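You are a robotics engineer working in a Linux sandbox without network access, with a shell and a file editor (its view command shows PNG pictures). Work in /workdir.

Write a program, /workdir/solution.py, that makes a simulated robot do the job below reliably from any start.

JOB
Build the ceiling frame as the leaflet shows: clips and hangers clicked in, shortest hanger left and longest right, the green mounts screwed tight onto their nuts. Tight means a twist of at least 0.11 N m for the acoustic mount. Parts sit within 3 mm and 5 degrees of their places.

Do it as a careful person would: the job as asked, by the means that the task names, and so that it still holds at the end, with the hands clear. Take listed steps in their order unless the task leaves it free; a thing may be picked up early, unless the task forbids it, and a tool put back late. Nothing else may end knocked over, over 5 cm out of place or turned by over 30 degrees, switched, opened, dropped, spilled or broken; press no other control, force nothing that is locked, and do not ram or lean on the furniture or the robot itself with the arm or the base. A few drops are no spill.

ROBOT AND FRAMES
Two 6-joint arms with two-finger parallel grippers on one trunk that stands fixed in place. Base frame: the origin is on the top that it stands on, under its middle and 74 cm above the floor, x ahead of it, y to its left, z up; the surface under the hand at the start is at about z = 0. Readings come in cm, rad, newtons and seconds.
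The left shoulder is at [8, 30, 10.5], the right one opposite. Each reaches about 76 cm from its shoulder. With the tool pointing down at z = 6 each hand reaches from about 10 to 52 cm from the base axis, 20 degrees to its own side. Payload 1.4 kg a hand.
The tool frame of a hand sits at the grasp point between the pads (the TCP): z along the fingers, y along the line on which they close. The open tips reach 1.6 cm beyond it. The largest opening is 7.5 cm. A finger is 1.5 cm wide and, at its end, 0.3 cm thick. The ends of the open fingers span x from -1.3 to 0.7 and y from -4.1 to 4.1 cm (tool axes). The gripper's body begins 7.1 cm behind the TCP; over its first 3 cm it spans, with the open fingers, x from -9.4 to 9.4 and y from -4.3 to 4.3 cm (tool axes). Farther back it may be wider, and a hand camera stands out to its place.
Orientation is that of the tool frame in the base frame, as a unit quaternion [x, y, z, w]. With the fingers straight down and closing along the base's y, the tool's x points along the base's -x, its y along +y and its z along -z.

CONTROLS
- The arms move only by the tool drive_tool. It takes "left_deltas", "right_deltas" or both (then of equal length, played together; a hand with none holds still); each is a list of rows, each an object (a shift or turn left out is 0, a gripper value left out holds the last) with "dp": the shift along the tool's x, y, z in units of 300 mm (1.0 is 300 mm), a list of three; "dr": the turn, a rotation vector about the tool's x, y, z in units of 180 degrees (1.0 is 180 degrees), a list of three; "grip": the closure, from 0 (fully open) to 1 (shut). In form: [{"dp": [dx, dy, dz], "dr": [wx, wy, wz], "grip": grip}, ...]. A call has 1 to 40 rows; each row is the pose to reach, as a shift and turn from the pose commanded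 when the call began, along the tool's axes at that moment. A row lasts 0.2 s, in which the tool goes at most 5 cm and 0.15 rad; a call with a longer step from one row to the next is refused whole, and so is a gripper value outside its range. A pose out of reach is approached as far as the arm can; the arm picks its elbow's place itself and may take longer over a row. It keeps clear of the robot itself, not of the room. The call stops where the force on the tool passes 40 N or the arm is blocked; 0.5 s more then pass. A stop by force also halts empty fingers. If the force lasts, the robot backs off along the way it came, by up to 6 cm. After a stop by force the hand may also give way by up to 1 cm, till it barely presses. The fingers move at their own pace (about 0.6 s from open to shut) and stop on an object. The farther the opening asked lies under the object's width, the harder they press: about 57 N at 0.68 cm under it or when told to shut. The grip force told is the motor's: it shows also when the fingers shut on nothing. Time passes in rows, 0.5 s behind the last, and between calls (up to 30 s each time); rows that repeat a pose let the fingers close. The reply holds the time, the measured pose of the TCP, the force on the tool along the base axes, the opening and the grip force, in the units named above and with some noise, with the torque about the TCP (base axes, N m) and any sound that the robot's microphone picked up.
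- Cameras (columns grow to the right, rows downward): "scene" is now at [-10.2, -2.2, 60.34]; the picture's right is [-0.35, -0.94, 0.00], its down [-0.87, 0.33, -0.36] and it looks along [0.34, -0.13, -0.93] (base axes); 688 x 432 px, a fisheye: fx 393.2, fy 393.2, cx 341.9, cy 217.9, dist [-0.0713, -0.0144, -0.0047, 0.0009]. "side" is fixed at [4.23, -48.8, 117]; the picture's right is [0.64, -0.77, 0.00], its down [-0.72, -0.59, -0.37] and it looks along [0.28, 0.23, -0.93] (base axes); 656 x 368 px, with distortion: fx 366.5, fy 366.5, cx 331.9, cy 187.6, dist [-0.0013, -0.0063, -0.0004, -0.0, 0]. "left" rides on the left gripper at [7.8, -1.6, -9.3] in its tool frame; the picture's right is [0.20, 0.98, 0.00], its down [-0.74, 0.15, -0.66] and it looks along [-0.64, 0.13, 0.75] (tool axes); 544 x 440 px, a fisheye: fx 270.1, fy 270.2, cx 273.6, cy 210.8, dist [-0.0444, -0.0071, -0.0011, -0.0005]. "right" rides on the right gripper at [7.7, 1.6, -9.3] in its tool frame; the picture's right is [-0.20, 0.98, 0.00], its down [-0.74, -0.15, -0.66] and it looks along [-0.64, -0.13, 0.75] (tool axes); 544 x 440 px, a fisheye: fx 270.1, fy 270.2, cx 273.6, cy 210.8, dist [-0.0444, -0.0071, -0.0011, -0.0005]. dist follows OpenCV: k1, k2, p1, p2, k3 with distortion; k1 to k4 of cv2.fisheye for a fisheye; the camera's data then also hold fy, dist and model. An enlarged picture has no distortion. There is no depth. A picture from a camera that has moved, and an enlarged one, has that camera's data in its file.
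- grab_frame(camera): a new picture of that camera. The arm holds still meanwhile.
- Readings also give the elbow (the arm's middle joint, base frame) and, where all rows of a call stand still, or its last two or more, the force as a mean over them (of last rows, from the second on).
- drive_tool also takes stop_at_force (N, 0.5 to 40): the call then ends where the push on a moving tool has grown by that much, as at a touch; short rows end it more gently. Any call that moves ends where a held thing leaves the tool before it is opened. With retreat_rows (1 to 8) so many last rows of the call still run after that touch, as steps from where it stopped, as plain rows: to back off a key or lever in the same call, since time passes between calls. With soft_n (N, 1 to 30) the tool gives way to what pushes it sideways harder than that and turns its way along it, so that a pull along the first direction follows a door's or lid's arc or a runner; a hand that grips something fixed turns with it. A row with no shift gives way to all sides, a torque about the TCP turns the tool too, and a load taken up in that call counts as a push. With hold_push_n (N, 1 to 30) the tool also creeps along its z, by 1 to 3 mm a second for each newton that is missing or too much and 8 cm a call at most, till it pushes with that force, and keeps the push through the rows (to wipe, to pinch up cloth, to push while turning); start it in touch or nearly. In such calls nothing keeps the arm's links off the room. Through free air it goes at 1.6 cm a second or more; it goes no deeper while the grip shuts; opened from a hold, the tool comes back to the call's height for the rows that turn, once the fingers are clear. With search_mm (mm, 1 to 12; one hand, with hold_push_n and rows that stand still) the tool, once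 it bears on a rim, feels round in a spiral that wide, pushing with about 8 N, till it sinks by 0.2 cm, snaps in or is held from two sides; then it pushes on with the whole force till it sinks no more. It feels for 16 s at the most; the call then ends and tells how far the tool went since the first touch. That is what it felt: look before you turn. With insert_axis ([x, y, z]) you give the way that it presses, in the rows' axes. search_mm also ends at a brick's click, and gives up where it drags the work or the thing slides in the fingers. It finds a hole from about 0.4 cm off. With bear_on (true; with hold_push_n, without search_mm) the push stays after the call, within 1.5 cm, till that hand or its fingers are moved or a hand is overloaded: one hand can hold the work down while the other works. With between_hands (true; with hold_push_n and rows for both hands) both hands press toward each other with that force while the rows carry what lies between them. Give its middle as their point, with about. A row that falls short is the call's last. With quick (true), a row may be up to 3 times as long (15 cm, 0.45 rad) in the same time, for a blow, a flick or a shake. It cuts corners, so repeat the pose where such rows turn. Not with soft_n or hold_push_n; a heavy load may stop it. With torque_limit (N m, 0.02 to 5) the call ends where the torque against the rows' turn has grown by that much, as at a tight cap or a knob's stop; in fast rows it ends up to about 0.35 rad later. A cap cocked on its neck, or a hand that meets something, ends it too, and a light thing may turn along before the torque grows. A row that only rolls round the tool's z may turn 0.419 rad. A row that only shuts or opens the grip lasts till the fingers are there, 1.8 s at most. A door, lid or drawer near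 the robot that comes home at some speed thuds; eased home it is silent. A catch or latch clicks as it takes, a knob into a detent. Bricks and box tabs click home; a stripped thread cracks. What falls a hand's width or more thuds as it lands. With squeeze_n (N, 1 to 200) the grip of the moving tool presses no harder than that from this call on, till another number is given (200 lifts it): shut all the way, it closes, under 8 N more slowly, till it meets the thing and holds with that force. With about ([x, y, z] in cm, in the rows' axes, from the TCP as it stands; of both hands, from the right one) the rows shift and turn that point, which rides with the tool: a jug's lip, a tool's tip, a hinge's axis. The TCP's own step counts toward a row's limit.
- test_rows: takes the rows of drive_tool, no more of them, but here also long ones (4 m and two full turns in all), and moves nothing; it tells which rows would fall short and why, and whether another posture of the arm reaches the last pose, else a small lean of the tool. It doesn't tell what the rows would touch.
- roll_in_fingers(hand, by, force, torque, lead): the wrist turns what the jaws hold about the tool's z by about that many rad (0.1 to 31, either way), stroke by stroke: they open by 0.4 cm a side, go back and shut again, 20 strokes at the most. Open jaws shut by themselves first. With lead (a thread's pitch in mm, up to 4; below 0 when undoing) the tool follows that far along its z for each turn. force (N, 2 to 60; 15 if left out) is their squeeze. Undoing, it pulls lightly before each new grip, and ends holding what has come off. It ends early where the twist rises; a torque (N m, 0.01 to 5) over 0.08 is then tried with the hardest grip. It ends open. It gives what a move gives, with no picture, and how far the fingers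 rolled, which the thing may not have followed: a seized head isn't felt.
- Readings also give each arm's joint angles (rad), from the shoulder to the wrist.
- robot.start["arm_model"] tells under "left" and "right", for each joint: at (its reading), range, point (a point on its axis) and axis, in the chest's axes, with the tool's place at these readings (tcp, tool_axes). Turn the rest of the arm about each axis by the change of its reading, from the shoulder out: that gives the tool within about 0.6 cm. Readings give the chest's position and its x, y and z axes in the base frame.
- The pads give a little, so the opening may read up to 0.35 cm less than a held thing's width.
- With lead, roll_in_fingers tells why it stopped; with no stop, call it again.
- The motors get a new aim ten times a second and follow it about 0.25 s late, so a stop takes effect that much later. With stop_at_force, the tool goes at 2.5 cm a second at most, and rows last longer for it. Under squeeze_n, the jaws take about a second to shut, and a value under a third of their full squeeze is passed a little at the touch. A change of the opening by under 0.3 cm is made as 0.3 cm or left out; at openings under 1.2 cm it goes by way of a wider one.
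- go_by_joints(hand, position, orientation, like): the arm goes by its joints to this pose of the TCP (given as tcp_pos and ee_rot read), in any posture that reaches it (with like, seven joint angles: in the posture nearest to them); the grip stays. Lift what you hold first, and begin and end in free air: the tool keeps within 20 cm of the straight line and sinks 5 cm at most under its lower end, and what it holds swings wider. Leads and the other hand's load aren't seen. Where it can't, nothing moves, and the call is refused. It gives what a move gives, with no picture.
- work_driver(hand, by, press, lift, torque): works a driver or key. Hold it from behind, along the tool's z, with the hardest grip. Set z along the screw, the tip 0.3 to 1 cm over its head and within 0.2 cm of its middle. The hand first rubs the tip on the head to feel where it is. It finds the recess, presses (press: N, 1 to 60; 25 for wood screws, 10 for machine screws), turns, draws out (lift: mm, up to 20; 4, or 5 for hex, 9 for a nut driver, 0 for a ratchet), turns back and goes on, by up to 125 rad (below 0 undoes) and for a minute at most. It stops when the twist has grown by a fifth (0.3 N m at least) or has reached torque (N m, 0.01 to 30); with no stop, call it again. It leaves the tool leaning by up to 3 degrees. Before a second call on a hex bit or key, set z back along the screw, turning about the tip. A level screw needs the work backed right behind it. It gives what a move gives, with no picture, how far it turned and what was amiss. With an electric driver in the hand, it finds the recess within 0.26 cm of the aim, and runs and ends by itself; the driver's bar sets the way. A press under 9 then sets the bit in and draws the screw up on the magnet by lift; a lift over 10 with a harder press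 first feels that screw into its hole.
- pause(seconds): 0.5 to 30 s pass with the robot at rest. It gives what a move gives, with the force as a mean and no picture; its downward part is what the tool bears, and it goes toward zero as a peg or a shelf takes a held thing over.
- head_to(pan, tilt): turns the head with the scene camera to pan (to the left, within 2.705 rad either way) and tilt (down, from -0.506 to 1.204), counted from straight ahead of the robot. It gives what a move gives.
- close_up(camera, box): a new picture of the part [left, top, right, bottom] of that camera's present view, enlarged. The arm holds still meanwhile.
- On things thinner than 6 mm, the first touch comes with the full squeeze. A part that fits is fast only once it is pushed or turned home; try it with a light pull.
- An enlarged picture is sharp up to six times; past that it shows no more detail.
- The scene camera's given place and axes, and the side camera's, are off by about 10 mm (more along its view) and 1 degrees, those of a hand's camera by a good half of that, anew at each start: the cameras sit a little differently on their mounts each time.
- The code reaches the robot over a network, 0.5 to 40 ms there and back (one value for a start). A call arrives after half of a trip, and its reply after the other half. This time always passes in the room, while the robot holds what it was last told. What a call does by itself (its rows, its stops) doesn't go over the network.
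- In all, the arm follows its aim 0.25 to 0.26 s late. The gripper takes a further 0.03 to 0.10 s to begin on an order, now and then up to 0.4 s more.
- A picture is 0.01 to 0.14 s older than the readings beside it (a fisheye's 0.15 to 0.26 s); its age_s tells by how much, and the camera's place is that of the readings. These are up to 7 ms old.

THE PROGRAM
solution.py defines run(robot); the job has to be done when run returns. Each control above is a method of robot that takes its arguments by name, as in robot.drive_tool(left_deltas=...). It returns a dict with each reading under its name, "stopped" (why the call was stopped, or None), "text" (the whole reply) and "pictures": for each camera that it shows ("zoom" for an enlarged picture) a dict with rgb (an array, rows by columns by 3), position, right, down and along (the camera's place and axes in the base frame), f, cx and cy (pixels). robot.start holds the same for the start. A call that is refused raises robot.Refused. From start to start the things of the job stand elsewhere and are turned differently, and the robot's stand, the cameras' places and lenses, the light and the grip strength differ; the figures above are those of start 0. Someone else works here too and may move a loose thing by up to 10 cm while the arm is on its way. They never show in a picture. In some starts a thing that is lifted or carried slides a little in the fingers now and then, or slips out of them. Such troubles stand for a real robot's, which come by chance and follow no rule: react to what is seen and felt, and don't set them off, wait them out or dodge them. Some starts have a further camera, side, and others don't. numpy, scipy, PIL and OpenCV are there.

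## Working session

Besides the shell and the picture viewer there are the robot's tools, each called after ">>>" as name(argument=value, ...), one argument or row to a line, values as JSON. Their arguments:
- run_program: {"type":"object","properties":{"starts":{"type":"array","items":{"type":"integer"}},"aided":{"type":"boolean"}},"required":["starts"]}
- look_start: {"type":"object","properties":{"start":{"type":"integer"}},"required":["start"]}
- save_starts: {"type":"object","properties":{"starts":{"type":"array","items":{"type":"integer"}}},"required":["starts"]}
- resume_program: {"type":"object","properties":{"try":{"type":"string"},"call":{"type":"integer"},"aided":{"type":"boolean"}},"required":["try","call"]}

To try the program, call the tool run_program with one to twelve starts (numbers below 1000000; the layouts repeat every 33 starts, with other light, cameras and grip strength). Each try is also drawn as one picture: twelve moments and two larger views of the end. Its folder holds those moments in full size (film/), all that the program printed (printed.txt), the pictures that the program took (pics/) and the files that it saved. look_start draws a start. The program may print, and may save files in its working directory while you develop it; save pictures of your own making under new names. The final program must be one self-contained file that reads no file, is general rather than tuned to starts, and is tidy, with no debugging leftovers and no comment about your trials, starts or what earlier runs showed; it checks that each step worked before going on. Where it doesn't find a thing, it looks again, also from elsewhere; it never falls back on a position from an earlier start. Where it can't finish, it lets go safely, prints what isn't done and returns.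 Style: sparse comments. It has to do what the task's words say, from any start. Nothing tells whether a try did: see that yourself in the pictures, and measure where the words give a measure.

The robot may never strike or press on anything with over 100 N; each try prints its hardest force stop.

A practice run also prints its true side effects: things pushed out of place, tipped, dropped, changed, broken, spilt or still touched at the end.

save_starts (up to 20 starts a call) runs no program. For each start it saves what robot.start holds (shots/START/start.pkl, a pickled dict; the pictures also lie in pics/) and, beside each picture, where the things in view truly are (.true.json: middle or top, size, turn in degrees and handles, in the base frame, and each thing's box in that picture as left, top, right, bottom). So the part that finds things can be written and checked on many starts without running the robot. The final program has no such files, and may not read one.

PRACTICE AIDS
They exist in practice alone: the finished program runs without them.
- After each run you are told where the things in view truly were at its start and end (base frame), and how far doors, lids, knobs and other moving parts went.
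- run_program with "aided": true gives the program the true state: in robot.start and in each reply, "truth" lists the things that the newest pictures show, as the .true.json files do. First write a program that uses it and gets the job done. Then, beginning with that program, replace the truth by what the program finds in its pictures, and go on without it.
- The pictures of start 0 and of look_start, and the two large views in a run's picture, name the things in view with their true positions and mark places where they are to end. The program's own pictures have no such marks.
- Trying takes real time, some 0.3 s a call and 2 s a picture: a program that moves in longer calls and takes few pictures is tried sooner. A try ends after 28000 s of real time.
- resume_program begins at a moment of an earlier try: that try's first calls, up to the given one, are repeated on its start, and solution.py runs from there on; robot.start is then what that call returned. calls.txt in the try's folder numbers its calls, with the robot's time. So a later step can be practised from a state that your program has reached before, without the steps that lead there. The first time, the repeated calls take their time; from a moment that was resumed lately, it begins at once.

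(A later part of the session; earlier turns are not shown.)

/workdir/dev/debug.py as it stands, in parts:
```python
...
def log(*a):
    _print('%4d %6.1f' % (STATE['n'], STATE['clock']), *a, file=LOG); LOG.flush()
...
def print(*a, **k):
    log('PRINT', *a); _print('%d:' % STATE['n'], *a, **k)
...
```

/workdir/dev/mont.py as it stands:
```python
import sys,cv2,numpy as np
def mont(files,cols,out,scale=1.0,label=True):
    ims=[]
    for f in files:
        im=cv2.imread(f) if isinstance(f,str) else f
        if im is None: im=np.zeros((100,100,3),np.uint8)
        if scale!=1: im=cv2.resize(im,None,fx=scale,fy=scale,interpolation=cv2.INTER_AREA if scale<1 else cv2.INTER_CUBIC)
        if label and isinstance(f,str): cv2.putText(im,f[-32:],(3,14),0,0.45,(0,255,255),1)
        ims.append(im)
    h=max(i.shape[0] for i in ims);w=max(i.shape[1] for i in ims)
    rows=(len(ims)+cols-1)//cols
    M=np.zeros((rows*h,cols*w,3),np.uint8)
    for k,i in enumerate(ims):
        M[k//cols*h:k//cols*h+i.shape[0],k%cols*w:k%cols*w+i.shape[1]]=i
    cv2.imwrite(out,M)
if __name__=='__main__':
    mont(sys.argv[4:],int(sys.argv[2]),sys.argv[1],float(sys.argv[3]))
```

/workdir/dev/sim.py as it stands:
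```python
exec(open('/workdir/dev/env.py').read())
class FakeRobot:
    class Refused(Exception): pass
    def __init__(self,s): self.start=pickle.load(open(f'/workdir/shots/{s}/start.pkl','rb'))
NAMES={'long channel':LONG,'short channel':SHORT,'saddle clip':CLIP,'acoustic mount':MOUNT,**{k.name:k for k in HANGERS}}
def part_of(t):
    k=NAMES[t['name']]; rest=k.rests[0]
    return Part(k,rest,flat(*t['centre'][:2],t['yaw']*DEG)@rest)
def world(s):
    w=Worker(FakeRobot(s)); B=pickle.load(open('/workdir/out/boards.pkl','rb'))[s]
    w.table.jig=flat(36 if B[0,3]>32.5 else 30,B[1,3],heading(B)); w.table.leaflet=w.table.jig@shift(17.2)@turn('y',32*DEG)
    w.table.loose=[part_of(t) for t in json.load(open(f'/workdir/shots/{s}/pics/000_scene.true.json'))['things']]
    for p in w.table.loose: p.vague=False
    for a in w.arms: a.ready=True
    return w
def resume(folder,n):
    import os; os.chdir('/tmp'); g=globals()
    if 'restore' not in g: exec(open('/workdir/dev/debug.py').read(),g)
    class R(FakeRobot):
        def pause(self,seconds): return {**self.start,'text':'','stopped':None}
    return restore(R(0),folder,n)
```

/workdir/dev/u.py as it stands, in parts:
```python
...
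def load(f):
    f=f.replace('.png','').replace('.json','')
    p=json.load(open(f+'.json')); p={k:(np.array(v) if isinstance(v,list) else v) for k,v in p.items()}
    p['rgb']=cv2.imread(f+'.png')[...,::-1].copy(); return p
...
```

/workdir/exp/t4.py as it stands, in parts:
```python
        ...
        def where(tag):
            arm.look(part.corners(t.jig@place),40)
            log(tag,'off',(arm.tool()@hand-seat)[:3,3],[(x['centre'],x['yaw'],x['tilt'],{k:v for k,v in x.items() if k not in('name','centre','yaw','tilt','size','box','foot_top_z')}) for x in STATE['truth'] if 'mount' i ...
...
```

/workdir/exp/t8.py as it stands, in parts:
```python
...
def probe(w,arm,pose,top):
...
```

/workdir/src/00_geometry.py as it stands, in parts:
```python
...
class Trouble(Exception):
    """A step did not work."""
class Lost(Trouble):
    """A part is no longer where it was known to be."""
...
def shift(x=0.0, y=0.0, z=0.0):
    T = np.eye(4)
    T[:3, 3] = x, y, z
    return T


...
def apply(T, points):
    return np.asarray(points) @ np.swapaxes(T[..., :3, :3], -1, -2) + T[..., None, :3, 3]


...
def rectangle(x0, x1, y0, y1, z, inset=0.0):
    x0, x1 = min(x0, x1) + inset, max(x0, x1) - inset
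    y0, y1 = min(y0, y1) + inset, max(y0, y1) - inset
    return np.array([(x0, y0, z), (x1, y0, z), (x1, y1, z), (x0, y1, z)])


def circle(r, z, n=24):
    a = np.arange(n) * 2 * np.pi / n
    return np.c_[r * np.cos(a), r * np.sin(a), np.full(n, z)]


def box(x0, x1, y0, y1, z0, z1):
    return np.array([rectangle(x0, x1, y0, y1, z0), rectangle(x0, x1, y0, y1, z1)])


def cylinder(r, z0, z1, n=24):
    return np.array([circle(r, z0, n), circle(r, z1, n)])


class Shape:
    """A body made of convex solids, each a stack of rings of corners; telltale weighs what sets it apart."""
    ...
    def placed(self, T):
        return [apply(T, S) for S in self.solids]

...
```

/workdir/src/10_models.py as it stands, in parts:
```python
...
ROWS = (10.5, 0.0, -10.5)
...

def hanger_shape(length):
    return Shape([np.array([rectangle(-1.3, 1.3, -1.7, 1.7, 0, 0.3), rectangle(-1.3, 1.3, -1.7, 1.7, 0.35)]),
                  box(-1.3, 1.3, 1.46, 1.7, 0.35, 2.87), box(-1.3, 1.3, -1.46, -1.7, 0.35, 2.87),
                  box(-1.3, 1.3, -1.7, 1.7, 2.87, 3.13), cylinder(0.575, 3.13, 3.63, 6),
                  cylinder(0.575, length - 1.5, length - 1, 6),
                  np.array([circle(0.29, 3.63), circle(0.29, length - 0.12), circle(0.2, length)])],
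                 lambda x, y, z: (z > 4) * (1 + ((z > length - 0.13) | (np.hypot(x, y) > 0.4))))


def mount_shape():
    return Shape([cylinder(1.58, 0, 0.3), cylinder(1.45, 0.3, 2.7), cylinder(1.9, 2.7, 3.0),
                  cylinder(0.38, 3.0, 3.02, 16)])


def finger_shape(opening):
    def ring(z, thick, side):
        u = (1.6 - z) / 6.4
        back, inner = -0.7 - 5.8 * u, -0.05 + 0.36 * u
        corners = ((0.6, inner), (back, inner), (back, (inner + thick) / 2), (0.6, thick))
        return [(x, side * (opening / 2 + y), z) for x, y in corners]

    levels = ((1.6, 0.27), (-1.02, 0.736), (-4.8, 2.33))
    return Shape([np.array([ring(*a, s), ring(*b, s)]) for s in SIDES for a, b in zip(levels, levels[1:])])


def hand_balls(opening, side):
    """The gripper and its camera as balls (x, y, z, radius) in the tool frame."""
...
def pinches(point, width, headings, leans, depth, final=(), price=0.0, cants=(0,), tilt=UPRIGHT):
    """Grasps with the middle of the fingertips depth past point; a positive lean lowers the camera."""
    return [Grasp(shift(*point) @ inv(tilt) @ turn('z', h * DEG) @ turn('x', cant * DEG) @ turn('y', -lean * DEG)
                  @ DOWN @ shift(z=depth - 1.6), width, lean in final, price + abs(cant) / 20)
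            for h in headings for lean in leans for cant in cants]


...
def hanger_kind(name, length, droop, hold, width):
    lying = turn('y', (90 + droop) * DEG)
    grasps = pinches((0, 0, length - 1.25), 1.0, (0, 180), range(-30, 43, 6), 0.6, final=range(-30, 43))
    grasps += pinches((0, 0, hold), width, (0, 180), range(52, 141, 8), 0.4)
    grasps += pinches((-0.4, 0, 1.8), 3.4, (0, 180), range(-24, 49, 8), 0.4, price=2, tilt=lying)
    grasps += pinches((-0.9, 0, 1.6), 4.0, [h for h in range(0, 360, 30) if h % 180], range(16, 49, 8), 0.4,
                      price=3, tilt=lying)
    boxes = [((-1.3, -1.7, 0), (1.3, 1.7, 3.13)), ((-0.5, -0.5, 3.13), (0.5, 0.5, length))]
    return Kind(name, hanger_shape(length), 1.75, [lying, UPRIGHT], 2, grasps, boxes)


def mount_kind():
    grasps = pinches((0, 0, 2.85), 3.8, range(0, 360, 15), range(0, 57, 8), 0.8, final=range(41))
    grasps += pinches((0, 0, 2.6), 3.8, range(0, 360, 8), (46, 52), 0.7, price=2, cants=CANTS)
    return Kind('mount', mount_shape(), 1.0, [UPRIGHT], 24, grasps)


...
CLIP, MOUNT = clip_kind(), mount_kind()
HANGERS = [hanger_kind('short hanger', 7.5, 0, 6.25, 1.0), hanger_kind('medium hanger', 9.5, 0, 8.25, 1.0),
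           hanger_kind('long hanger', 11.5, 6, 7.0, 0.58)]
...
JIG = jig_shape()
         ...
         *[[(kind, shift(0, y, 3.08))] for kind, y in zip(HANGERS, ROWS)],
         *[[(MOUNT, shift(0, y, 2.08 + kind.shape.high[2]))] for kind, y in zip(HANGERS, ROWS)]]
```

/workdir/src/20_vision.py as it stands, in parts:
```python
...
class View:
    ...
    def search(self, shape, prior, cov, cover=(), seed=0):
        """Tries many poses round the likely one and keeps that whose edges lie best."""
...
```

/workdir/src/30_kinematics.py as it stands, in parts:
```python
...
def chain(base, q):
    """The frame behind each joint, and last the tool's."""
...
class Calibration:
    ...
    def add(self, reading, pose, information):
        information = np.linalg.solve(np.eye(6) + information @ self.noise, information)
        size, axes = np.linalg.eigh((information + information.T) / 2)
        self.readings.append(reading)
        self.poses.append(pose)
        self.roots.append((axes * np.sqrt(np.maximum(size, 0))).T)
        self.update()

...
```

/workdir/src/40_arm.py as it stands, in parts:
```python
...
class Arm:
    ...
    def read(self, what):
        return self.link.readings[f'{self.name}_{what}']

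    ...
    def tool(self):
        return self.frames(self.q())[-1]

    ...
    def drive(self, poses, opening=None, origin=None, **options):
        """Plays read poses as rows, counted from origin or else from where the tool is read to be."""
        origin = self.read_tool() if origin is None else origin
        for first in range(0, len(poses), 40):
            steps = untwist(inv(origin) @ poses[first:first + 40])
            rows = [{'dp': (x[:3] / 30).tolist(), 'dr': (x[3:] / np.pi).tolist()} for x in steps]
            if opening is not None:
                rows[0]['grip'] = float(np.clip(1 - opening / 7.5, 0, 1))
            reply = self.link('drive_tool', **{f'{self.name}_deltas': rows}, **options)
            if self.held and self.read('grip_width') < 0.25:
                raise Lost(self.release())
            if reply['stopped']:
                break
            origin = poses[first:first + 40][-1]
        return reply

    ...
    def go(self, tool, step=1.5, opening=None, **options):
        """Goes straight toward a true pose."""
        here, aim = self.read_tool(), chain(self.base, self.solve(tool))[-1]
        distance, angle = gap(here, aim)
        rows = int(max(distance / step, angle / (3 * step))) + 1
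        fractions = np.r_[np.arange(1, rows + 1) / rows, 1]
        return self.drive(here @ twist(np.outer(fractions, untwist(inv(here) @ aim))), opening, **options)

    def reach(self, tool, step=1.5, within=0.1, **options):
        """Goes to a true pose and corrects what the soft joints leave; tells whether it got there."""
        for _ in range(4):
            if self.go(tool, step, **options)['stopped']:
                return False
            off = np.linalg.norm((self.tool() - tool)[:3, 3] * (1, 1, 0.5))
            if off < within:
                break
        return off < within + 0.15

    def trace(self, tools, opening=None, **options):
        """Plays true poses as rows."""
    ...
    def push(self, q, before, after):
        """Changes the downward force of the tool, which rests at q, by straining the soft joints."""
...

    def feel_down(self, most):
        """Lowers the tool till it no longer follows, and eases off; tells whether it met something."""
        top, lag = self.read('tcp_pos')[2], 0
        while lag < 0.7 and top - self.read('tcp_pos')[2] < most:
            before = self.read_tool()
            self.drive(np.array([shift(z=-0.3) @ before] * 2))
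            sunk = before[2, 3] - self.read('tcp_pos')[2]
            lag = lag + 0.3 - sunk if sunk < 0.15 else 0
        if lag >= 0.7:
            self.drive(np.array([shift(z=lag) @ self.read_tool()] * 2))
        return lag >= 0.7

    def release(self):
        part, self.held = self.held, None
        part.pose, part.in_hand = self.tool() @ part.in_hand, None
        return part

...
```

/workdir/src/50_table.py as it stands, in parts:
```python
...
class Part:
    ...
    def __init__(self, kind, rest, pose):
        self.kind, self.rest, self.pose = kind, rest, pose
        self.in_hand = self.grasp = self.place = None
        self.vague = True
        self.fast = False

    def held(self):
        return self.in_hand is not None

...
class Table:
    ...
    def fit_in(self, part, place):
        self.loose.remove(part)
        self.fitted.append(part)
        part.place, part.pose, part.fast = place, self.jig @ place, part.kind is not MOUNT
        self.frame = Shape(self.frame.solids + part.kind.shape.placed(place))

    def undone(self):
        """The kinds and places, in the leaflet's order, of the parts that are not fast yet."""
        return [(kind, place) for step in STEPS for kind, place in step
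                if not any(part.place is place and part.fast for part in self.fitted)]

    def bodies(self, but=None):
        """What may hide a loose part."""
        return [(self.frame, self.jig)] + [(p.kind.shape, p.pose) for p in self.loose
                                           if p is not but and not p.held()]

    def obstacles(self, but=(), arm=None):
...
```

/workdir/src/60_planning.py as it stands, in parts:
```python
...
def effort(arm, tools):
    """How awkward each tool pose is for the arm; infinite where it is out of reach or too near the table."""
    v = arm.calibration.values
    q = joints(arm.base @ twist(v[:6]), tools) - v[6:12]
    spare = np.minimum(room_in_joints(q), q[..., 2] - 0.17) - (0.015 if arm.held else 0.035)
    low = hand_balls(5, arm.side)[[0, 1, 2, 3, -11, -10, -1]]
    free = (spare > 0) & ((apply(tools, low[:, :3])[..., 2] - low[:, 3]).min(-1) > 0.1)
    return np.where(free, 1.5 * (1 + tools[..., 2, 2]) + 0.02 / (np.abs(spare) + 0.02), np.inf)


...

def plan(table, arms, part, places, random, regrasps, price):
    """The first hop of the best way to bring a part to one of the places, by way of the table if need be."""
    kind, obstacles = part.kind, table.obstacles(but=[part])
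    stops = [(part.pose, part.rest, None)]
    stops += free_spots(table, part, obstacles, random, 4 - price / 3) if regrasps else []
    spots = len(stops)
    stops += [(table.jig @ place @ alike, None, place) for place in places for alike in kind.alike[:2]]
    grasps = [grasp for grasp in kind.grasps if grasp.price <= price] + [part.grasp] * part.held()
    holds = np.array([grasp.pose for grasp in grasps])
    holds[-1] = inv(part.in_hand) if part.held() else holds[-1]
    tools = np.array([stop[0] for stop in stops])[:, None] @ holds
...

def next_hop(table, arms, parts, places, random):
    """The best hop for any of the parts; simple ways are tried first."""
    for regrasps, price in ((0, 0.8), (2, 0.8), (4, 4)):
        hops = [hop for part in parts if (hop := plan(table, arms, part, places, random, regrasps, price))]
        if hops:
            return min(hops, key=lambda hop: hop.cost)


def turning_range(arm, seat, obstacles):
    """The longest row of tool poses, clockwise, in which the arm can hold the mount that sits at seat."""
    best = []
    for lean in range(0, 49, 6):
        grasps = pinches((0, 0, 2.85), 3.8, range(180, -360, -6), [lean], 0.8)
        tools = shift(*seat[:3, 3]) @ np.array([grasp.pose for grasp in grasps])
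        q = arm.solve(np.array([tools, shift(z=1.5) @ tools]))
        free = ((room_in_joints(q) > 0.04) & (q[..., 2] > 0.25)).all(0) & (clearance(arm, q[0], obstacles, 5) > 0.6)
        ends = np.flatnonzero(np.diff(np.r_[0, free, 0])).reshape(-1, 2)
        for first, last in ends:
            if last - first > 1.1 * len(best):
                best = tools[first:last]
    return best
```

```bash
cd /workdir && grep -h "out of reach" runs/029_start21/log.txt | cut -c1-420 | awk 'NR%12==1'; grep -n "HOP\|PRINT" runs/029_start21/log.txt | cut -c1-150 | head -70; python3 - <<'E'
import re,numpy as np,glob
L=open(f'/workdir/runs/029_start21/log.txt').read().split('\n')
for a,b in zip(L,L[1:]):
    if ' . drive' in a and ' fit ' in b and 'pic' in b:
        m=re.search(r'F \[(.*?)\]',a); F=np.array(list(map(float,m.group(1).split())))
        if np.linalg.norm(F)>6: print(a[:150])
E
```

```text
 710  941.7  . drive l 6  [17.01 30.29  6.11] F [ 0.6  2.8 -0.2] M [ 0.    0.02 -0.04] w 2.79 0.0 left hand out of reach, approached as far as the arm can: row 1 (row 1: the arm would meet the robot's body; short by 0.3 cm and 0.0 rad)
 727  955.1  . drive l 7  [16.47 31.47  4.64] F [-0.7  1.4 -0.2] M [ 0.02  0.01 -0.04] w 1.68 0.1 left hand out of reach, approached as far as the arm can: row 1 (row 1: the arm would meet the robot's body; short by 0.5 cm and 0.0 rad)
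 774 1038.6  . drive l 7  [16.54 31.3   4.78] F [-0.4  1.  -0.8] M [-0.06  0.02 -0.01] w 1.68 0.0 left hand out of reach, approached as far as the arm can: row 1 (row 1: the arm would meet the robot's body; short by 0.6 cm and 0.0 rad)
 803 1089.1  . drive l 5  [17.07 30.26  6.02] F [1.1 0.8 1. ] M [-0.01  0.   -0.03] w 2.79 0.1 left hand out of reach, approached as far as the arm can: row 1 (row 1: the arm would meet the robot's body; short by 0.6 cm and 0.0 rad)
 818 1100.1  . drive l 9  [17.07 30.37  6.02] F [-0.6 -1.1  0. ] M [-0.02  0.    0.02] w 2.79 0.0 left hand out of reach, approached as far as the arm can: row 1 (row 1: the arm would meet the robot's body; short by 0.3 cm and 0.035 rad)
 839 1120.1  . drive l 4  [16.61 31.33  4.65] F [-0.5  0.5 -0.3] M [0. 0. 0.] w 1.68 0.0 left hand out of reach, approached as far as the arm can: row 1 (row 1: the arm would meet the robot's body; short by 0.5 cm and 0.0 rad)
 856 1134.4  . drive l 5  [17.36 29.31  4.24] F [ 0.4 -1.2  0.7] M [-0.04  0.03  0.04] w 2.79 0.0 left hand out of reach, approached as far as the arm can: row 1 (row 1: the arm would meet the robot's body; short by 0.6 cm and 0.0 rad)
193: 153  211.2 HOP long channel right [ 36.1 -49.8   0.9] lean 0 to [ 29.9 -26.7   3.5] lean 0 w 4.7 PLACE cost 2.8
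207: 162  221.5 HOP long channel right [ 36.  -49.8   0.9] lean 0 to [ 29.9 -26.7   3.5] lean 0 w 4.7 PLACE cost 2.7
237: 183  246.0 HOP long channel right [ 42.3 -57.1   0.9] lean 8 to [ 44.3 -26.8   3.6] lean 8 w 4.7 PLACE cost 2.9
244: 185  249.3 PRINT Setback: the long channel is gone
266: 194  259.0 HOP long channel right [ 46.3 -64.    0.9] lean 24 to [ 26.7 -49.2   2.4] lean 24 w 4.7 spot cost 6.0
280: 203  271.1 HOP long channel right [ 46.4 -63.7   0.9] lean 24 to [ 44.3 -24.1   3.6] lean 24 w 4.7 PLACE cost 3.3
311: 225  298.0 HOP short channel right [34.7  3.1  0.9] lean 8 to [ 35.9 -25.8   5.4] lean 8 w 4.7 PLACE cost 2.8
326: 235  310.3 HOP short channel right [35.   3.2  0.9] lean 8 to [ 35.9 -25.8   5.4] lean 8 w 4.7 PLACE cost 2.7
347: 249  328.0 HOP short channel right [28.8 10.5  0.9] lean 8 to [ 36.  -36.3   5.4] lean 8 w 4.7 PLACE cost 2.9
362: 259  339.7 HOP short channel right [28.9 10.5  0.9] lean 8 to [ 36.  -36.3   5.4] lean 8 w 4.7 PLACE cost 2.7
386: 276  361.2 HOP short channel right [11.   7.8  0.9] lean 24 to [ 35.4 -15.3   5.4] lean 24 w 4.7 PLACE cost 3.4
400: 285  372.9 HOP short channel right [10.9  7.9  0.9] lean 24 to [ 35.4 -15.3   5.4] lean 24 w 4.7 PLACE cost 3.1
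424: 302  394.8 HOP clip right [ 21.8 -59.9   1.5] lean 6 to [ 29.8 -25.8   5.1] lean 6 w 5.4 PLACE cost 2.8
434: 311  406.3 HOP clip right [ 22.1 -59.9   1.5] lean 6 to [ 29.8 -25.8   5.1] lean 6 w 5.4 PLACE cost 2.7
458: 329  431.8 HOP clip right [ 25.1 -68.5   1.5] lean 6 to [ 29.8 -36.3   5.1] lean 6 w 5.4 PLACE cost 2.9
469: 339  443.3 HOP clip right [ 25.3 -68.4   1.5] lean 6 to [ 29.7 -15.3   5.1] lean 6 w 5.4 PLACE cost 2.7
494: 358  470.9 HOP clip right [ 12.3 -79.6   1.5] lean 18 to [ 43.9 -25.7   5. ] lean 18 w 5.4 PLACE cost 3.2
505: 368  484.5 HOP clip right [ 12.6 -79.4   1.5] lean 18 to [ 29.6 -36.3   5. ] lean 18 w 5.4 PLACE cost 2.9
528: 385  510.1 HOP clip right [ 31.4 -82.3   1.5] lean 36 to [ 43.5 -15.2   4.9] lean 36 w 5.4 PLACE cost 4.5
538: 394  520.8 HOP clip right [ 31.8 -82.1   1.5] lean 36 to [ 43.5 -15.2   4.9] lean 36 w 5.4 PLACE cost 3.7
577: 423  558.4 HOP clip right [ 47.3 -72.    1.5] lean 42 to [ 14.4 -58.4   3.6] lean 42 w 4.2 spot cost 7.1
589: 434  573.1 HOP clip right [ 47.3 -71.4   1.5] lean 42 to [27.2 -2.2  3.6] lean 42 w 4.2 spot cost 6.2
604: 447  591.6 HOP clip right [27.9 -2.2  1.5] lean 6 to [ 44.2 -25.7   5.1] lean 6 w 5.4 PLACE cost 2.9
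614: 456  603.5 HOP clip right [27.6 -2.   1.5] lean 6 to [ 44.2 -25.7   5.1] lean 6 w 5.4 PLACE cost 2.8
641: 477  633.0 HOP clip right [ 55.5 -72.2   1.5] lean 52 to [ 20.2 -62.6   3.1] lean 52 w 5.4 rough spot cost 11.8
652: 487  647.1 HOP none
665: 498  659.2 HOP clip right [ 55.6 -71.9   1.5] lean 54 to [23.2 -2.2  3.5] lean 54 w 4.2 spot cost 8.4
669: 501  664.1 HOP clip right [ 55.9 -72.3   1.5] lean 46 to [21.6 -2.9  3.2] lean 46 w 5.4 rough spot cost 11.4
678: 509  674.0 HOP clip right [ 56.  -71.9   1.5] lean 46 to [ 15.4 -55.    3.2] lean 46 w 5.4 rough spot cost 8.3
692: 521  689.8 HOP clip right [ 14.7 -56.1   1.5] lean 6 to [ 44.2 -36.2   5.1] lean 6 w 5.4 PLACE cost 2.9
697: 523  692.0 PRINT Setback: the clip is gone
704: 527  695.9 HOP clip right [ 14.6 -56.3   1.5] lean 6 to [ 44.2 -36.2   5.1] lean 6 w 5.4 PLACE cost 2.9
714: 536  705.7 HOP clip right [ 14.6 -56.4   1.5] lean 6 to [ 44.2 -36.2   5.1] lean 6 w 5.4 PLACE cost 2.8
748: 562  740.2 HOP short hanger left [37.3 28.   1.3] lean 38 to [18.5 -8.1  7. ] lean 52 w 1.0 spot cost 7.5
763: 572  755.2 HOP short hanger left [37.7 27.7  1.3] lean 38 to [ 12.  -11.9   7. ] lean 52 w 1.0 spot cost 6.8
781: 587  776.9 HOP short hanger right [ 11.9 -13.8   3.8] lean 6 to [ 36.9 -15.2  10.3] lean 6 w 1.0 PLACE cost 3.0
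796: 597  794.0 HOP short hanger right [ 11.8 -13.1   3.8] lean 6 to [ 36.9 -15.2  10.3] lean 6 w 1.0 PLACE cost 2.8
825: 620  824.1 HOP medium hanger left [50.5 22.   1.3] lean 10 to [23.8  5.1  2.5] lean 10 w 1.0 spot cost 10.4
841: 631  838.1 HOP medium hanger left [50.3 22.4  1.3] lean 10 to [17.6 10.5  2.5] lean 10 w 1.0 spot cost 10.1
860: 648  857.1 HOP medium hanger right [14.8 12.   1.3] lean 38 to [ 24.2 -54.3   9. ] lean 52 w 1.0 spot cost 7.5
876: 659  873.5 HOP medium hanger right [14.4 12.1  1.3] lean 38 to [19.1  1.5  9. ] lean 52 w 1.0 spot cost 6.8
891: 672  891.2 HOP medium hanger right [20.   2.5  4.8] lean 12 to [ 36.9 -25.7  12.3] lean 12 w 1.0 PLACE cost 3.1
906: 682  902.2 HOP medium hanger right [19.7  2.3  4.8] lean 12 to [ 36.9 -25.7  12.3] lean 12 w 1.0 PLACE cost 2.9
938: 706  934.0 HOP long hanger left [18.1 30.6  1.1] lean 4 to [32.4 24.4  2.1] lean 4 w 0.6 spot cost 10.7
957: 718  947.1 PRINT Setback: the fingers do not get to the long hanger
958: 719  948.1 HOP long hanger left [18.4 30.5  1.1] lean 36 to [21.8  1.7  7.6] lean 60 w 0.6 spot cost 8.0
976: 730  957.3 PRINT Setback: the fingers do not get to the long hanger
977: 731  958.4 HOP long hanger left [18.4 30.   1.1] lean 12 to [24.  10.3  2.1] lean 12 w 0.6 spot cost 11.3
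1018: 758 1007.3 HOP long hanger right [18.  30.3  1.1] lean 44 to [28.4 16.   1.8] lean 44 w 0.6 spot cost 12.2
1025: 760 1009.7 PRINT Setback: the long hanger is gone
1035: 765 1024.2 HOP long hanger left [18.2 30.2  1.1] lean 36 to [16.1 -1.3  7.6] lean 60 w 0.6 spot cost 10.0
1054: 777 1040.8 PRINT Setback: the fingers do not get to the long hanger
1055: 778 1041.8 HOP long hanger left [18.3 29.9  1.1] lean 4 to [27.7 21.6  2.1] lean 4 w 0.6 spot cost 12.7
1073: 789 1051.1 PRINT Setback: the fingers do not get to the long hanger
1074: 790 1052.1 HOP long hanger right [18.3 30.5  1.1] lean 44 to [29.3 14.1  1.8] lean 44 w 0.6 spot cost 14.2
1082: 793 1063.0 PRINT Setback: the long hanger is gone
1093: 799 1079.0 HOP long hanger left [18.1 30.3  1.1] lean 4 to [19.4 10.2  2.1] lean 4 w 0.6 spot cost 14.7
1112: 811 1094.6 PRINT Setback: the fingers do not get to the long hanger
1113: 812 1095.6 HOP long hanger left [18.4 30.4  1.1] lean 20 to [21.9 11.8  2.1] lean 20 w 0.6 spot cost 11.0
1131: 823 1103.4 PRINT Setback: the fingers do not get to the long hanger
1132: 824 1104.4 HOP long hanger left [18.4 30.7  1.1] lean 12 to [26.3  2.8  2.1] lean 12 w 0.6 spot cost 11.0
1147: 832 1111.3 PRINT Setback: the fingers do not get to the long hanger
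1148: 833 1112.4 HOP long hanger left [18.3 30.4  1.1] lean 36 to [19.9  2.1  7.6] lean 60 w 0.6 spot cost 12.0
1167: 845 1124.1 PRINT Setback: the fingers do not get to the long hanger
1168: 846 1125.1 HOP long hanger left [18.4 30.   1.1] lean 12 to [23.3  5.6  2.1] lean 12 w 0.6 spot cost 13.4
1186: 857 1135.2 PRINT Setback: the fingers do not get to the long hanger
1187: 858 1136.2 HOP long hanger right [18.2 30.3  1.1] lean 44 to [29.8 20.6  1.8] lean 44 w 0.6 spot cost 16.2
1207: 872 1159.8 HOP long hanger right [18.1 30.   1.1] lean 44 to [35.3  9.9  1.8] lean 44 w 0.6 spot cost 11.2
1224: 886 1176.9 HOP long hanger left [35.3  9.7  1.1] lean 36 to [23.1  1.4  7.6] lean 60 w 0.6 spot cost 7.9
1242: 899 1197.1 HOP long hanger left [35.1  9.5  1.1] lean 36 to [18.5 -4.5  7.6] lean 60 w 0.6 spot cost 7.2
  73   98.3  . drive l 8  [ 41.27 -11.21  11.85] F [-3.9  4.  -2.8] M [-0.01 -0.08 -0.04] w 6.01 0.0 
  75  104.5  . drive l 27  [ 27.4  -18.17  18.71] F [ 2.8 -6.   3.8] M [ 0.09  0.03 -0.01] w 6.01 0.1 
 130  191.3  . drive r 6  [ 28.83 -78.02  13.17] F [-4.2  4.8 -2.7] M [-0.01  0.01 -0.01] w 7.5 0.0 
 133  193.7  . drive r 6  [ 38.39 -79.46  16.  ] F [-4.5  4.5 -2.7] M [ 0.   -0.03  0.02] w 7.5 0.0 
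 386  513.5  . drive r 14  [ 27.65 -81.88   6.78] F [-1.5  7.6 -1.7] M [-0.06  0.02 -0.06] w 7.5 0.0 
 424  563.3  . drive r 17  [ 42.84 -72.71   6.97] F [-4.8  6.8 -1.9] M [ 0.   -0.01  0.01] w 6.3 0.1 
 499  662.7  . drive r 12  [ 53.84 -69.57   5.52] F [-8.2  2.9 -1.7] M [-0.02 -0.01  0.03] w 6.4 0.1 
 622  829.7  . drive l 9  [51.98 22.16  6.2 ] F [-7.2  1.4 -2.8] M [-0.01 -0.01 -0.05] w 3.19 0.0 
 750  991.9  . drive r 25  [18.64 18.41 10.16] F [-1.5 -5.6 -2.6] M [ 0.04 -0.04  0.  ] w 7.5 0.1 
```

```bash
cd /workdir && python3 - <<'E'
import json
T=json.load(open('shots/0/pics/000_scene.true.json'))['things']
seen=set()
for t in T:
    if t['name'] not in seen: seen.add(t['name']); print({k:v for k,v in t.items() if k!='box'})
E
cat dev/env.py; cat > /tmp/own.py <<'E'
exec(open('/workdir/dev/sim.py').read())
w=world(0); arm=w.arms[0]; arm.calibration.values[:]=0
P=pickle.load(open('/workdir/runs/030_start0/probe.pkl','rb'))
q=np.array([p[0] for p in P]); bad=np.array(['fall short' in p[1] for p in P])
T=chain(arm.base,q)[-1]; H=hand_balls(7.5,1)
M=apply(T,H[:,:3]); d=np.linalg.norm(M[...,:2]-[6,30],axis=-1)-H[:,3]
print(H[14:].round(1).tolist())
from itertools import combinations
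def auc(s): return (s[bad][:,None]<s[~bad][None]).mean()
for name,idx in dict(all=range(len(H)),roots=range(14,37),body=range(28,35),body_cam=range(28,37),low=[0,1,2,3,26,27,36]).items():
    s=d[:,list(idx)].min(1); print(name,'%.3f'%auc(s),[(a,int(((s>=a)&(s<a+1)).sum()),round(bad[(s>=a)&(s<a+1)].mean(),2)) for a in range(3,12) if ((s>=a)&(s<a+1)).any()])
s=d[:,14:].min(1); odd=bad&(s>8); print(q[odd].round(2)[:25], [P[i][1][28:110] for i in np.flatnonzero(odd)[:6]])
E
python3 /tmp/own.py
```

```text
{'name': 'long channel', 'centre': [33.3, -37.6, 0.9], 'size': [30.0, 4.7, 1.8], 'yaw': 177.0, 'tilt': 0, 'foot_top_z': [0.0, 1.8]}
{'name': 'short channel', 'centre': [30.0, 5.6, 0.9], 'size': [23.0, 4.7, 1.8], 'yaw': -5.0, 'tilt': 0, 'foot_top_z': [0.0, 1.8]}
{'name': 'saddle clip', 'centre': [15.7, -60.3, 1.6], 'size': [5.4, 4.2, 3.1], 'yaw': -174.0, 'tilt': 0, 'foot_top_z': [0.0, 3.1]}
{'name': 'short hanger', 'centre': [33.0, 35.4, 1.3], 'size': [2.6, 3.4, 7.5], 'yaw': 150.0, 'tilt': 90, 'foot_top_z': [0.0, 2.6]}
{'name': 'medium hanger', 'centre': [51.3, 27.1, 1.3], 'size': [2.6, 3.4, 9.5], 'yaw': 9.0, 'tilt': 90, 'foot_top_z': [0.0, 2.6]}
{'name': 'long hanger', 'centre': [20.1, 35.8, 1.0], 'size': [2.6, 3.4, 11.5], 'yaw': 151.0, 'tilt': 96, 'foot_top_z': [-0.9, 2.9]}
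{'name': 'acoustic mount', 'centre': [55.7, 8.6, 1.5], 'size': [3.8, 3.8, 2.9], 'yaw': -62.0, 'tilt': 0, 'foot_top_z': [0.0, 2.9]}
import sys,json,glob,pickle,time; sys.path.insert(0,'/workdir/dev')
for _f in sorted(glob.glob('/workdir/src/*.py')): exec(compile(open(_f).read(),_f,'exec'))
from u import load,pin,save
from mont import mont
np.set_printoptions(precision=2,suppress=True,linewidth=170)
def draw(view,shape,T,cover=(),im=None,sc=1,col=(0,255,0),step=3):
    if im is None: im=cv2.resize(view.rgb,None,fx=sc,fy=sc,interpolation=cv2.INTER_CUBIC)
    _,uv,_=view.outline(shape,T,cover,step)
    for u in (uv+.5)*sc-.5: im[int(round(u[1])),int(round(u[0]))]=col
    return im
def show(ims,cols=3,sc=1,out='/workdir/out/m.png'): mont([np.ascontiguousarray(i[...,::-1]) for i in ims],cols,out,sc)
def deg(x): return np.r_[x[:3],x[3:]/DEG]
[[-0.2, 4.6, -2.8, 0.8], [-0.2, -4.6, -2.8, 0.8], [-2.2, 4.4, -2.8, 0.6], [-2.2, -4.4, -2.8, 0.6], [-4.1, 4.2, -2.8, 0.5], [-4.1, -4.2, -2.8, 0.5], [-0.6, 5.0, -5.0, 1.2], [-0.6, -5.0, -5.0, 1.2], [-3.2, 4.8, -5.0, 1.0], [-3.2, -4.8, -5.0, 1.0], [-5.9, 4.6, -5.0, 0.8], [-5.9, -4.6, -5.0, 0.8], [-8.3, 4.8, -5.8, 1.0], [-8.3, -4.8, -5.8, 1.0], [-1.2, -3.2, -8.6, 2.0], [-1.2, 0.0, -8.6, 2.0], [-1.2, 3.2, -8.6, 2.0], [-7.6, -3.2, -8.6, 2.0], [-7.6, 0.0, -8.6, 2.0], [-7.6, 3.2, -8.6, 2.0], [-4.4, 0.0, -12.0, 3.6], [3.5, -0.8, -12.5, 1.6], [8.4, -1.7, -9.8, 2.3]]
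all 0.810 [(3, 40, np.float64(0.8)), (4, 56, np.float64(0.79)), (5, 69, np.float64(0.61)), (6, 86, np.float64(0.43)), (7, 84, np.float64(0.27)), (8, 70, np.float64(0.09)), (9, 39, np.float64(0.08)), (10, 16, np.float64(0.06)), (11, 3, np.float64(0.0))]
roots 0.802 [(3, 40, np.float64(0.8)), (4, 56, np.float64(0.79)), (5, 65, np.float64(0.6)), (6, 81, np.float64(0.47)), (7, 84, np.float64(0.24)), (8, 69, np.float64(0.1)), (9, 43, np.float64(0.12)), (10, 20, np.float64(0.05)), (11, 5, np.float64(0.4))]
body 0.857 [(3, 14, np.float64(1.0)), (4, 33, np.float64(0.91)), (5, 28, np.float64(0.86)), (6, 36, np.float64(0.78)), (7, 57, np.float64(0.63)), (8, 50, np.float64(0.4)), (9, 42, np.float64(0.29)), (10, 48, np.float64(0.27)), (11, 28, np.float64(0.21))]
body_cam 0.741 [(3, 29, np.float64(0.72)), (4, 51, np.float64(0.76)), (5, 59, np.float64(0.58)), (6, 67, np.float64(0.42)), (7, 85, np.float64(0.44)), (8, 67, np.float64(0.21)), (9, 55, np.float64(0.2)), (10, 37, np.float64(0.11)), (11, 13, np.float64(0.31))]
low 0.749 [(3, 21, np.float64(0.67)), (4, 40, np.float64(0.7)), (5, 73, np.float64(0.68)), (6, 76, np.float64(0.49)), (7, 85, np.float64(0.47)), (8, 79, np.float64(0.24)), (9, 46, np.float64(0.13)), (10, 29, np.float64(0.07)), (11, 15, np.float64(0.07))]
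[[-1.63  0.12  1.85  1.41 -0.02  0.25]
 [-1.48  0.04  2.05  1.54  0.23  0.87]
 [-1.46  0.14  2.03  1.58  0.22  0.84]
 [ 0.23  0.25  2.14  1.61 -0.45  0.88]
 [-1.46 -0.01  2.03  1.6   0.05  1.08]
 [ 2.37 -0.07  2.25  1.43  0.86 -1.67]
 [ 1.34  0.06  2.05  1.67 -0.16 -1.58]
 [ 1.35  0.2   1.98  1.71 -0.11 -1.2 ]
 [-1.75  0.12  1.95  1.73  0.07  1.24]
 [-1.64 -0.34  2.21  1.28 -0.18  0.76]
 [-1.44 -0.49  2.33  1.23 -0.2   1.48]
 [-1.72 -0.84  2.55  0.93  0.    1.36]
 [ 1.54  0.3   1.88  1.71  0.16 -0.23]
 [ 1.45 -0.46  2.31  1.26  0.06 -1.86]
 [-0.91  0.42  1.9   1.64  0.19  0.76]] ["row 4 (row 4: the arm would meet the robot's body; short by 3.6 cm and 0.227 rad; ", "row 4 (row 4: the arm would meet the robot's body; short by 5.7 cm and 0.524 rad; ", "row 4 (row 4: the arm would meet the robot's body; short by 6.2 cm and 0.576 rad; ", "row 4 (row 4: the arm would meet the robot's body; short by 2.3 cm and 0.175 rad; ", "row 4 (row 4: the arm would meet the robot's body; short by 3.4 cm and 0.454 rad; ", 'row 3, 4 (row 3: joint 6 at its end (1 is at the shoulder); short by 2.9 cm and 1.']
```

```bash
cd /workdir && grep -B14 "TURNED" runs/029_start21/log.txt | cut -c1-200 | sed 's/\[[^]]*\] F/F/' ; grep -h "MOUNT\|TURNED\|SEATED" runs/03[12]_start0/log.txt runs/029_start0/log.txt | tail -12
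```

```text
1014 1432.6  . drive r 38  F [2.4 1.  1.9] M [-0.08  0.06  0.01] w 4.87 0.0 
1015 1434.3  . drive r 2 {'squeeze_n': 16} F [ 0.6 -0.6 -0.4] M [ 0.    0.03 -0.01] w 3.67 16.3 
1016 1441.2  . drive r 37 {'torque_limit': 0.15} F [-2.5 -0.9  0.3] M [-0.01  0.02 -0.2 ] w 3.67 16.1 stopped in row 25 (right hand): the torque grew by the amount asked; the co
1017 1442.3  . drive r 2  F [-1.2  0.2 -1.6] M [-0.03 -0.07 -0.01] w 4.87 0.1 
1018 1448.1  . drive r 26  F [ 0.4  0.3 -0.2] M [ 0.01 -0.01  0.01] w 4.87 0.0 
1019 1449.6  . drive r 2 {'squeeze_n': 30} F [ 1.4  0.4 -0.4] M [ 0.04 -0.02 -0.01] w 3.67 26.6 
1020 1450.9  . drive r 4  F [ 1.2 -0.6  1.1] M [ 0.05 -0.03  0.17] w 3.67 26.1 
1021 1452.2  . drive r 4  F [ 1.1 -0.6 -0.5] M [0.1  0.04 0.19] w 3.67 26.6 
1022 1453.6  . drive r 4  F [ 1.3 -0.3 -0.3] M [0.01 0.06 0.19] w 3.67 26.2 
1023 1454.9  . drive r 4  F [ 0.  -0.9  0.5] M [-0.01 -0.03  0.19] w 3.67 26.3 
1024 1456.2  . drive r 4  F [-0.3 -2.5 -0.3] M [ 0.12 -0.07  0.44] w 3.67 26.5 
1025 1458.0  . drive r 4  F [-0.6 -1.1 -0.3] M [ 0.14 -0.02  0.47] w 3.65 31.6 
1026 1459.4  . drive r 4  F [-0.8 -0.6  0.3] M [ 0.06 -0.04  0.56] w 3.65 31.1 
1027 1460.5  . drive r 2  F [-0.3 -0.4 -0.8] M [-0.01 -0.01  0.04] w 4.96 0.1 
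1027 1460.5 TURNED 1452 True
--
1115 1658.5  . drive r 28  F [1.5 0.6 0. ] M [-0.02  0.    0.01] w 4.87 0.1 
1116 1660.5  . drive r 2 {'squeeze_n': 16} F [-0.2  0.   0.1] M [-0.01  0.01 -0.03] w 3.67 12.2 
1117 1663.3  . drive r 27 {'torque_limit': 0.15} F [-0.2 -1.4 -0.8] M [ 0.01  0.06 -0.11] w 3.67 12.0 stopped in row 8 (right hand): the torque grew by the amount asked; the com
1118 1664.4  . drive r 2  F [ 0.3  0.  -0.2] M [ 0.02 -0.02  0.01] w 4.87 0.0 
1119 1666.8  . drive r 9  F [ 2.1 -0.9  1. ] M [ 0.02  0.03 -0.01] w 4.87 0.0 
1120 1668.1  . drive r 2 {'squeeze_n': 30} F [ 1.1 -0.1  0.5] M [0.03 0.02 0.04] w 3.7 26.3 
1121 1669.4  . drive r 4  F [-1.2 -0.5  0.4] M [0.02 0.01 0.19] w 3.7 26.7 
1122 1670.7  . drive r 4  F [-0.4 -1.  -0.4] M [-0.01  0.01  0.16] w 3.7 26.1 
1123 1672.1  . drive r 4  F [-0.5 -1.1  0.2] M [ 0.02 -0.08  0.19] w 3.7 26.2 
1124 1673.4  . drive r 4  F [-0.8 -1.3 -0.2] M [ 0.   -0.12  0.2 ] w 3.7 25.8 
1125 1674.7  . drive r 4  F [ 1.5 -0.9  0.6] M [ 0.03 -0.12  0.18] w 3.7 26.3 
1126 1676.0  . drive r 4  F [ 2.  -0.2  1.7] M [0.05 0.12 0.42] w 3.7 25.9 
1127 1677.4  . drive r 4  F [ 0.  -1.4  1. ] M [0.07 0.09 0.56] w 3.7 26.9 
1128 1678.5  . drive r 2  F [0.8 0.  0.2] M [-0.01  0.01  0.01] w 4.89 0.2 
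1128 1678.5 TURNED 1458 True
--
1238 1915.5  . drive r 23  F [ 0.   0.7 -1.4] M [-0.05 -0.01 -0.01] w 4.87 0.0 
1239 1917.4  . drive r 2 {'squeeze_n': 16} F [ 0.7  0.7 -0.4] M [ 0.   -0.02  0.  ] w 3.7 12.9 
1240 1920.6  . drive r 22 {'torque_limit': 0.15} F [-0.7  1.2 -0.7] M [-0.02 -0.03 -0.19] w 3.7 12.8 stopped in row 10 (right hand): the torque grew by the amount asked; the com
1241 1921.8  . drive r 2  F [ 0.1  0.9 -0.2] M [-0.02  0.01  0.01] w 4.89 0.0 
1242 1924.3  . drive r 10  F [-1.5  0.2 -0.5] M [-0.01 -0.02 -0.06] w 4.89 0.2 
1243 1925.8  . drive r 2 {'squeeze_n': 30} F [ 0.1  0.  -0.1] M [-0.01 -0.02 -0.01] w 3.7 26.4 
1244 1927.1  . drive r 4  F [ 0.8 -0.1  0.9] M [-0.01 -0.01  0.14] w 3.7 26.5 
1245 1928.5  . drive r 4  F [ 1.4 -0.9  2. ] M [-0.03  0.03  0.17] w 3.7 26.7 
1246 1929.8  . drive r 4  F [ 1.1 -0.7  0.8] M [-0.04  0.08  0.22] w 3.7 26.5 
1247 1931.1  . drive r 4  F [ 0.4 -0.9  0.9] M [-0.01  0.01  0.2 ] w 3.7 26.1 
1248 1932.4  . drive r 4  F [ 1.  -0.8  0.8] M [-0.02  0.07  0.22] w 3.7 26.9 
1249 1933.8  . drive r 4  F [-0.3 -0.2  0. ] M [0.03 0.08 0.33] w 3.7 26.7 
1250 1935.1  . drive r 4  F [ 2.2 -1.8  1.5] M [0.04 0.13 0.65] w 3.7 26.6 
1251 1936.2  . drive r 2  F [-0.2 -0.1  0.4] M [0.02 0.   0.06] w 4.89 0.0 
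1251 1936.2 TURNED 1446 True
 267  332.6 SEATED True [0.04 0.05 0.06]
 295  370.0 SEATED True [0.13 0.03 0.06]
 325  409.6 SEATED True [ 0.06 -0.02 -0.02]
 359  453.0 SEATED True [ 0.1  -0.07  0.04]
 397  501.3 SEATED True [0.08 0.06 0.12]
 426  542.5 SEATED True [ 0.09 -0.    0.06]
 476  608.3 SEATED True [ 0.05 -0.04  0.09]
 523  670.3 SEATED True [ 0.06 -0.02  0.32]
 582  758.0 SEATED True [-0.01 -0.02 -0.08]
 670  873.4 SEATED True [0.27 0.02 0.02]
 777 1001.0 SEATED True [-0.14  0.03  0.17]
 824 1061.9 SEATED True [ 0.2  -0.18  1.7 ]
```

```bash
cd /workdir && cp -r src /tmp/src_bak1 && python3 - <<'E'
import re
def sub(f,a,b,n=1):
    s=open(f).read(); assert s.count(a)>=1,(f,a); assert n!=1 or s.count(a)==1,(f,a,s.count(a)); open(f,'w').write(s.replace(a,b))
M='src/10_models.py'
s=open(M).read()
i=s.index('def hanger_shape'); j=s.index('def finger_shape')
s=s[:i]+'''def hanger_shape(length):
    return Shape([np.array([rectangle(-1.3, 1.3, -1.7, 1.7, 0, 0.36), rectangle(-1.3, 1.3, -1.7, 1.7, 0.4)]),
                  box(-1.3, 1.3, 1.46, 1.7, 0.4, 2.82), box(-1.3, 1.3, -1.46, -1.7, 0.4, 2.82),
                  box(-1.3, 1.3, -1.7, 1.7, 2.82, 3.08), cylinder(0.575, 3.08, 3.58, 6),
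                  cylinder(0.575, length - 1.57, length - 1.07, 6),
                  np.array([circle(0.27, 3.58), circle(0.27, length - 0.12), circle(0.19, length)])],
                 lambda x, y, z: (z > 4) * (1 + ((z > length - 0.13) | (np.hypot(x, y) > 0.4))))


def mount_shape():
    return Shape([cylinder(1.58, 0, 0.3), cylinder(1.45, 0.3, 2.6), cylinder(1.9, 2.6, 2.9),
                  cylinder(0.38, 2.9, 2.92, 16)])


'''+s[j:]
open(M,'w').write(s)
sub(M,"pinches((0, 0, length - 1.25), 1.0","pinches((0, 0, length - 1.3), 1.0")
sub(M,"boxes = [((-1.3, -1.7, 0), (1.3, 1.7, 3.13)), ((-0.5, -0.5, 3.13), (0.5, 0.5, length))]","boxes = [((-1.3, -1.7, 0), (1.3, 1.7, 3.1)), ((-0.5, -0.5, 3.1), (0.5, 0.5, length))]")
sub(M,"pinches((0, 0, 2.85), 3.8, range(0, 360, 15)","pinches((0, 0, 2.75), 3.8, range(0, 360, 15)")
sub(M,"pinches((0, 0, 2.6), 3.8, range(0, 360, 8)","pinches((0, 0, 2.5), 3.8, range(0, 360, 8)")
sub(M,"7.5, 0, 6.25, 1.0), hanger_kind('medium hanger', 9.5, 0, 8.25, 1.0)","7.5, 0, 6.2, 1.0), hanger_kind('medium hanger', 9.5, 0, 8.2, 1.0)")
sub(M,"*[[(MOUNT, shift(0, y, 2.08 + kind.shape.high[2]))] for kind, y in zip(HANGERS, ROWS)]]","[(MOUNT, shift(0, y, 2.01 + kind.shape.high[2])) for kind, y in zip(HANGERS, ROWS)]]")

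A='src/40_arm.py'
sub(A,"""            if self.held and self.read('grip_width') < 0.25:
                raise Lost(self.release())""","""            if self.held and self.read('grip_width') < max(0.4 * self.held.width, 0.2):
                raise Lost(self.release())""")
sub(A,"""        for _ in range(4):
            if self.go(tool, step, **options)['stopped']:
                return False
            off = np.linalg.norm((self.tool() - tool)[:3, 3] * (1, 1, 0.5))
            if off < within:
                break
        return off < within + 0.15
""","""        for _ in range(4):
            reply = self.go(tool, step)
            if self.ease() or reply['stopped']:
                raise Trouble(f'the {self.name} hand has met something')
            off = np.linalg.norm((self.tool() - tool)[:3, 3] * (1, 1, 0.5))
            if off < within or 'out of reach' in reply['text']:
                break
        return off < within + 0.15
""")
sub(A,"def reach(self, tool, step=1.5, within=0.1, **options):","def reach(self, tool, step=1.5, within=0.1):")
sub(A,"""    def feel_down(self, most):""","""    def ease(self):
        \"\"\"Takes back a push or pull that the tool is left with; tells whether there was one.\"\"\"
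        force = self.read('wrist_force')[2]
        if abs(force) > 7:
            self.push(self.q(), force, 0)
        return abs(force) > 7

    def feel_down(self, most):""")

T='src/50_table.py'
sub(T,"""        self.in_hand = self.grasp = self.place = None
        self.vague = True
        self.fast = False
""","""        self.in_hand = self.grasp = self.width = self.place = None
        self.vague = True
        self.fast = False
        self.turned = 0
        self.tried = []
""")
sub(T,"""        part.place, part.pose, part.fast = place, self.jig @ place, part.kind is not MOUNT
        self.frame = Shape(self.frame.solids + part.kind.shape.placed(place))
""","""        part.place, part.pose, part.fast = place, self.jig @ place, part.kind is not MOUNT
        self.reshape()

    def take_out(self, part):
        self.fitted.remove(part)
        self.loose.append(part)
        part.tried.append(part.place)
        part.place, part.rest, part.turned = None, None, 0
        self.reshape()

    def reshape(self):
        self.frame = Shape(JIG.solids + [S for part in self.fitted for S in part.kind.shape.placed(part.place)])
""")
sub(T,"""    def bodies(self, but=None):""","""    def places_for(self, part):
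        \"\"\"The free places of a part. A mount takes the thread of one rod only and tries them longest first.\"\"\"
        places = [place for kind, place in self.undone() if kind is part.kind]
        if part.kind is MOUNT:
            return [min(places, key=lambda place: (sum(place is other for other in part.tried), -place[2, 3]))]
        return places

    def bodies(self, but=None):""")

P='src/60_planning.py'
sub(P,"""    low = hand_balls(5, arm.side)[[0, 1, 2, 3, -11, -10, -1]]
    free = (spare > 0) & ((apply(tools, low[:, :3])[..., 2] - low[:, 3]).min(-1) > 0.1)
    return np.where(free, 1.5 * (1 + tools[..., 2, 2]) + 0.02 / (np.abs(spare) + 0.02), np.inf)
""","""    cost = np.full(spare.shape, np.inf)
    tools, q, reached = tools[spare > 0], q[spare > 0], spare > 0
    balls = hand_balls(5, arm.side)[[0, 1, 2, 3, -11, -10, -1, -9, -7, -6, -4]]
    middles = apply(tools, balls[:, :3])
    aside = np.linalg.norm(middles[..., :2] - arm.base[:2, 3], axis=-1) - balls[:, 3] + 1.5 * (np.arange(11) < 7)
    cost[reached] = (1.5 * (1 + tools[:, 2, 2]) + 0.02 / (spare[reached] + 0.02) + 2 * np.maximum(0.75 - q[:, 2], 0)
                     + 0.2 * np.maximum(10 - aside.min(-1), 0) ** 2
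                     + np.where((middles[..., 2] - balls[:, 3]).min(-1) > 0.1, 0, np.inf))
    return cost
""")
sub(P,'''def plan(table, arms, part, places, random, regrasps, price):
    """The first hop of the best way to bring a part to one of the places, by way of the table if need be."""
    kind, obstacles = part.kind, table.obstacles(but=[part])''','''def plan(table, arms, part, random, regrasps, price):
    """The first hop of the best way to bring a part to a place of its kind, by way of the table if need be."""
    kind, obstacles, places = part.kind, table.obstacles(but=[part]), table.places_for(part)''')
sub(P,'''def next_hop(table, arms, parts, places, random):
    """The best hop for any of the parts; simple ways are tried first."""
    for regrasps, price in ((0, 0.8), (2, 0.8), (4, 4)):
        hops = [hop for part in parts if (hop := plan(table, arms, part, places, random, regrasps, price))]
        if hops:
            return min(hops, key=lambda hop: hop.cost)
''','''def next_hop(table, arms, parts, random):
    """The best hop for any of the parts; simple ways are tried first."""
    hops = []
    for regrasps, price, fair in ((0, 0.8, 6.5), (2, 0.8, 12), (4, 4, 0)):
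        hops += [hop for part in parts if (hop := plan(table, arms, part, random, regrasps, price))]
        if any(hop.cost < fair for hop in hops):
            break
    return min(hops, key=lambda hop: hop.cost, default=None)
''')
sub(P,"pinches((0, 0, 2.85), 3.8, range(180","pinches((0, 0, 2.75), 3.8, range(180")
E
grep -n "effort(" src/*.py; sed -n 1,12p dev/t_why.py
```

```text
src/60_planning.py:43:def effort(arm, tools):
src/60_planning.py:101:    cost = np.array([effort(arm, tools) + effort(arm, above) for arm in arms]) + [grasp.price for grasp in grasps]
src/80_skills.py:102:        if not np.isfinite(effort(arm, goal)):
exec(open('/workdir/dev/sim.py').read())
def why(w,p):
    t=w.table; ob=t.obstacles(but=[p]); out=[]
    for arm in w.arms:
        T=p.pose@np.array([g.pose for g in p.kind.grasps]); e=effort(arm,T)+effort(arm,T@BACK); ok=np.flatnonzero(np.isfinite(e))
        if not len(ok): out.append(arm.name+' unreachable'); continue
        cl=[clearance(arm,arm.solve(np.array([T[g],T[g]@shift(z=-1),T[g]@BACK])),ob,open_for(p.kind.grasps[g].width)).min() for g in ok]
        g=ok[np.argmax(cl)]; mid,r=arm.balls(arm.solve(np.array([T[g],T[g]@BACK])),open_for(p.kind.grasps[g].width)); d=np.minimum(mid[...,2],ob.distance(mid))-r; i=np.unravel_index(d.argmin(),d.shape)
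        out.append('%s n%d best %.2f lean %.0f ball %d(%s) at %s'%(arm.name,len(ok),max(cl),np.arccos(-T[g][2,2])/DEG,i[1],hand_balls(5,1)[i[1]-6,:3],mid[i]))
    return out
for s in map(int,sys.argv[1:]):
    w=world(s); t=w.table
```

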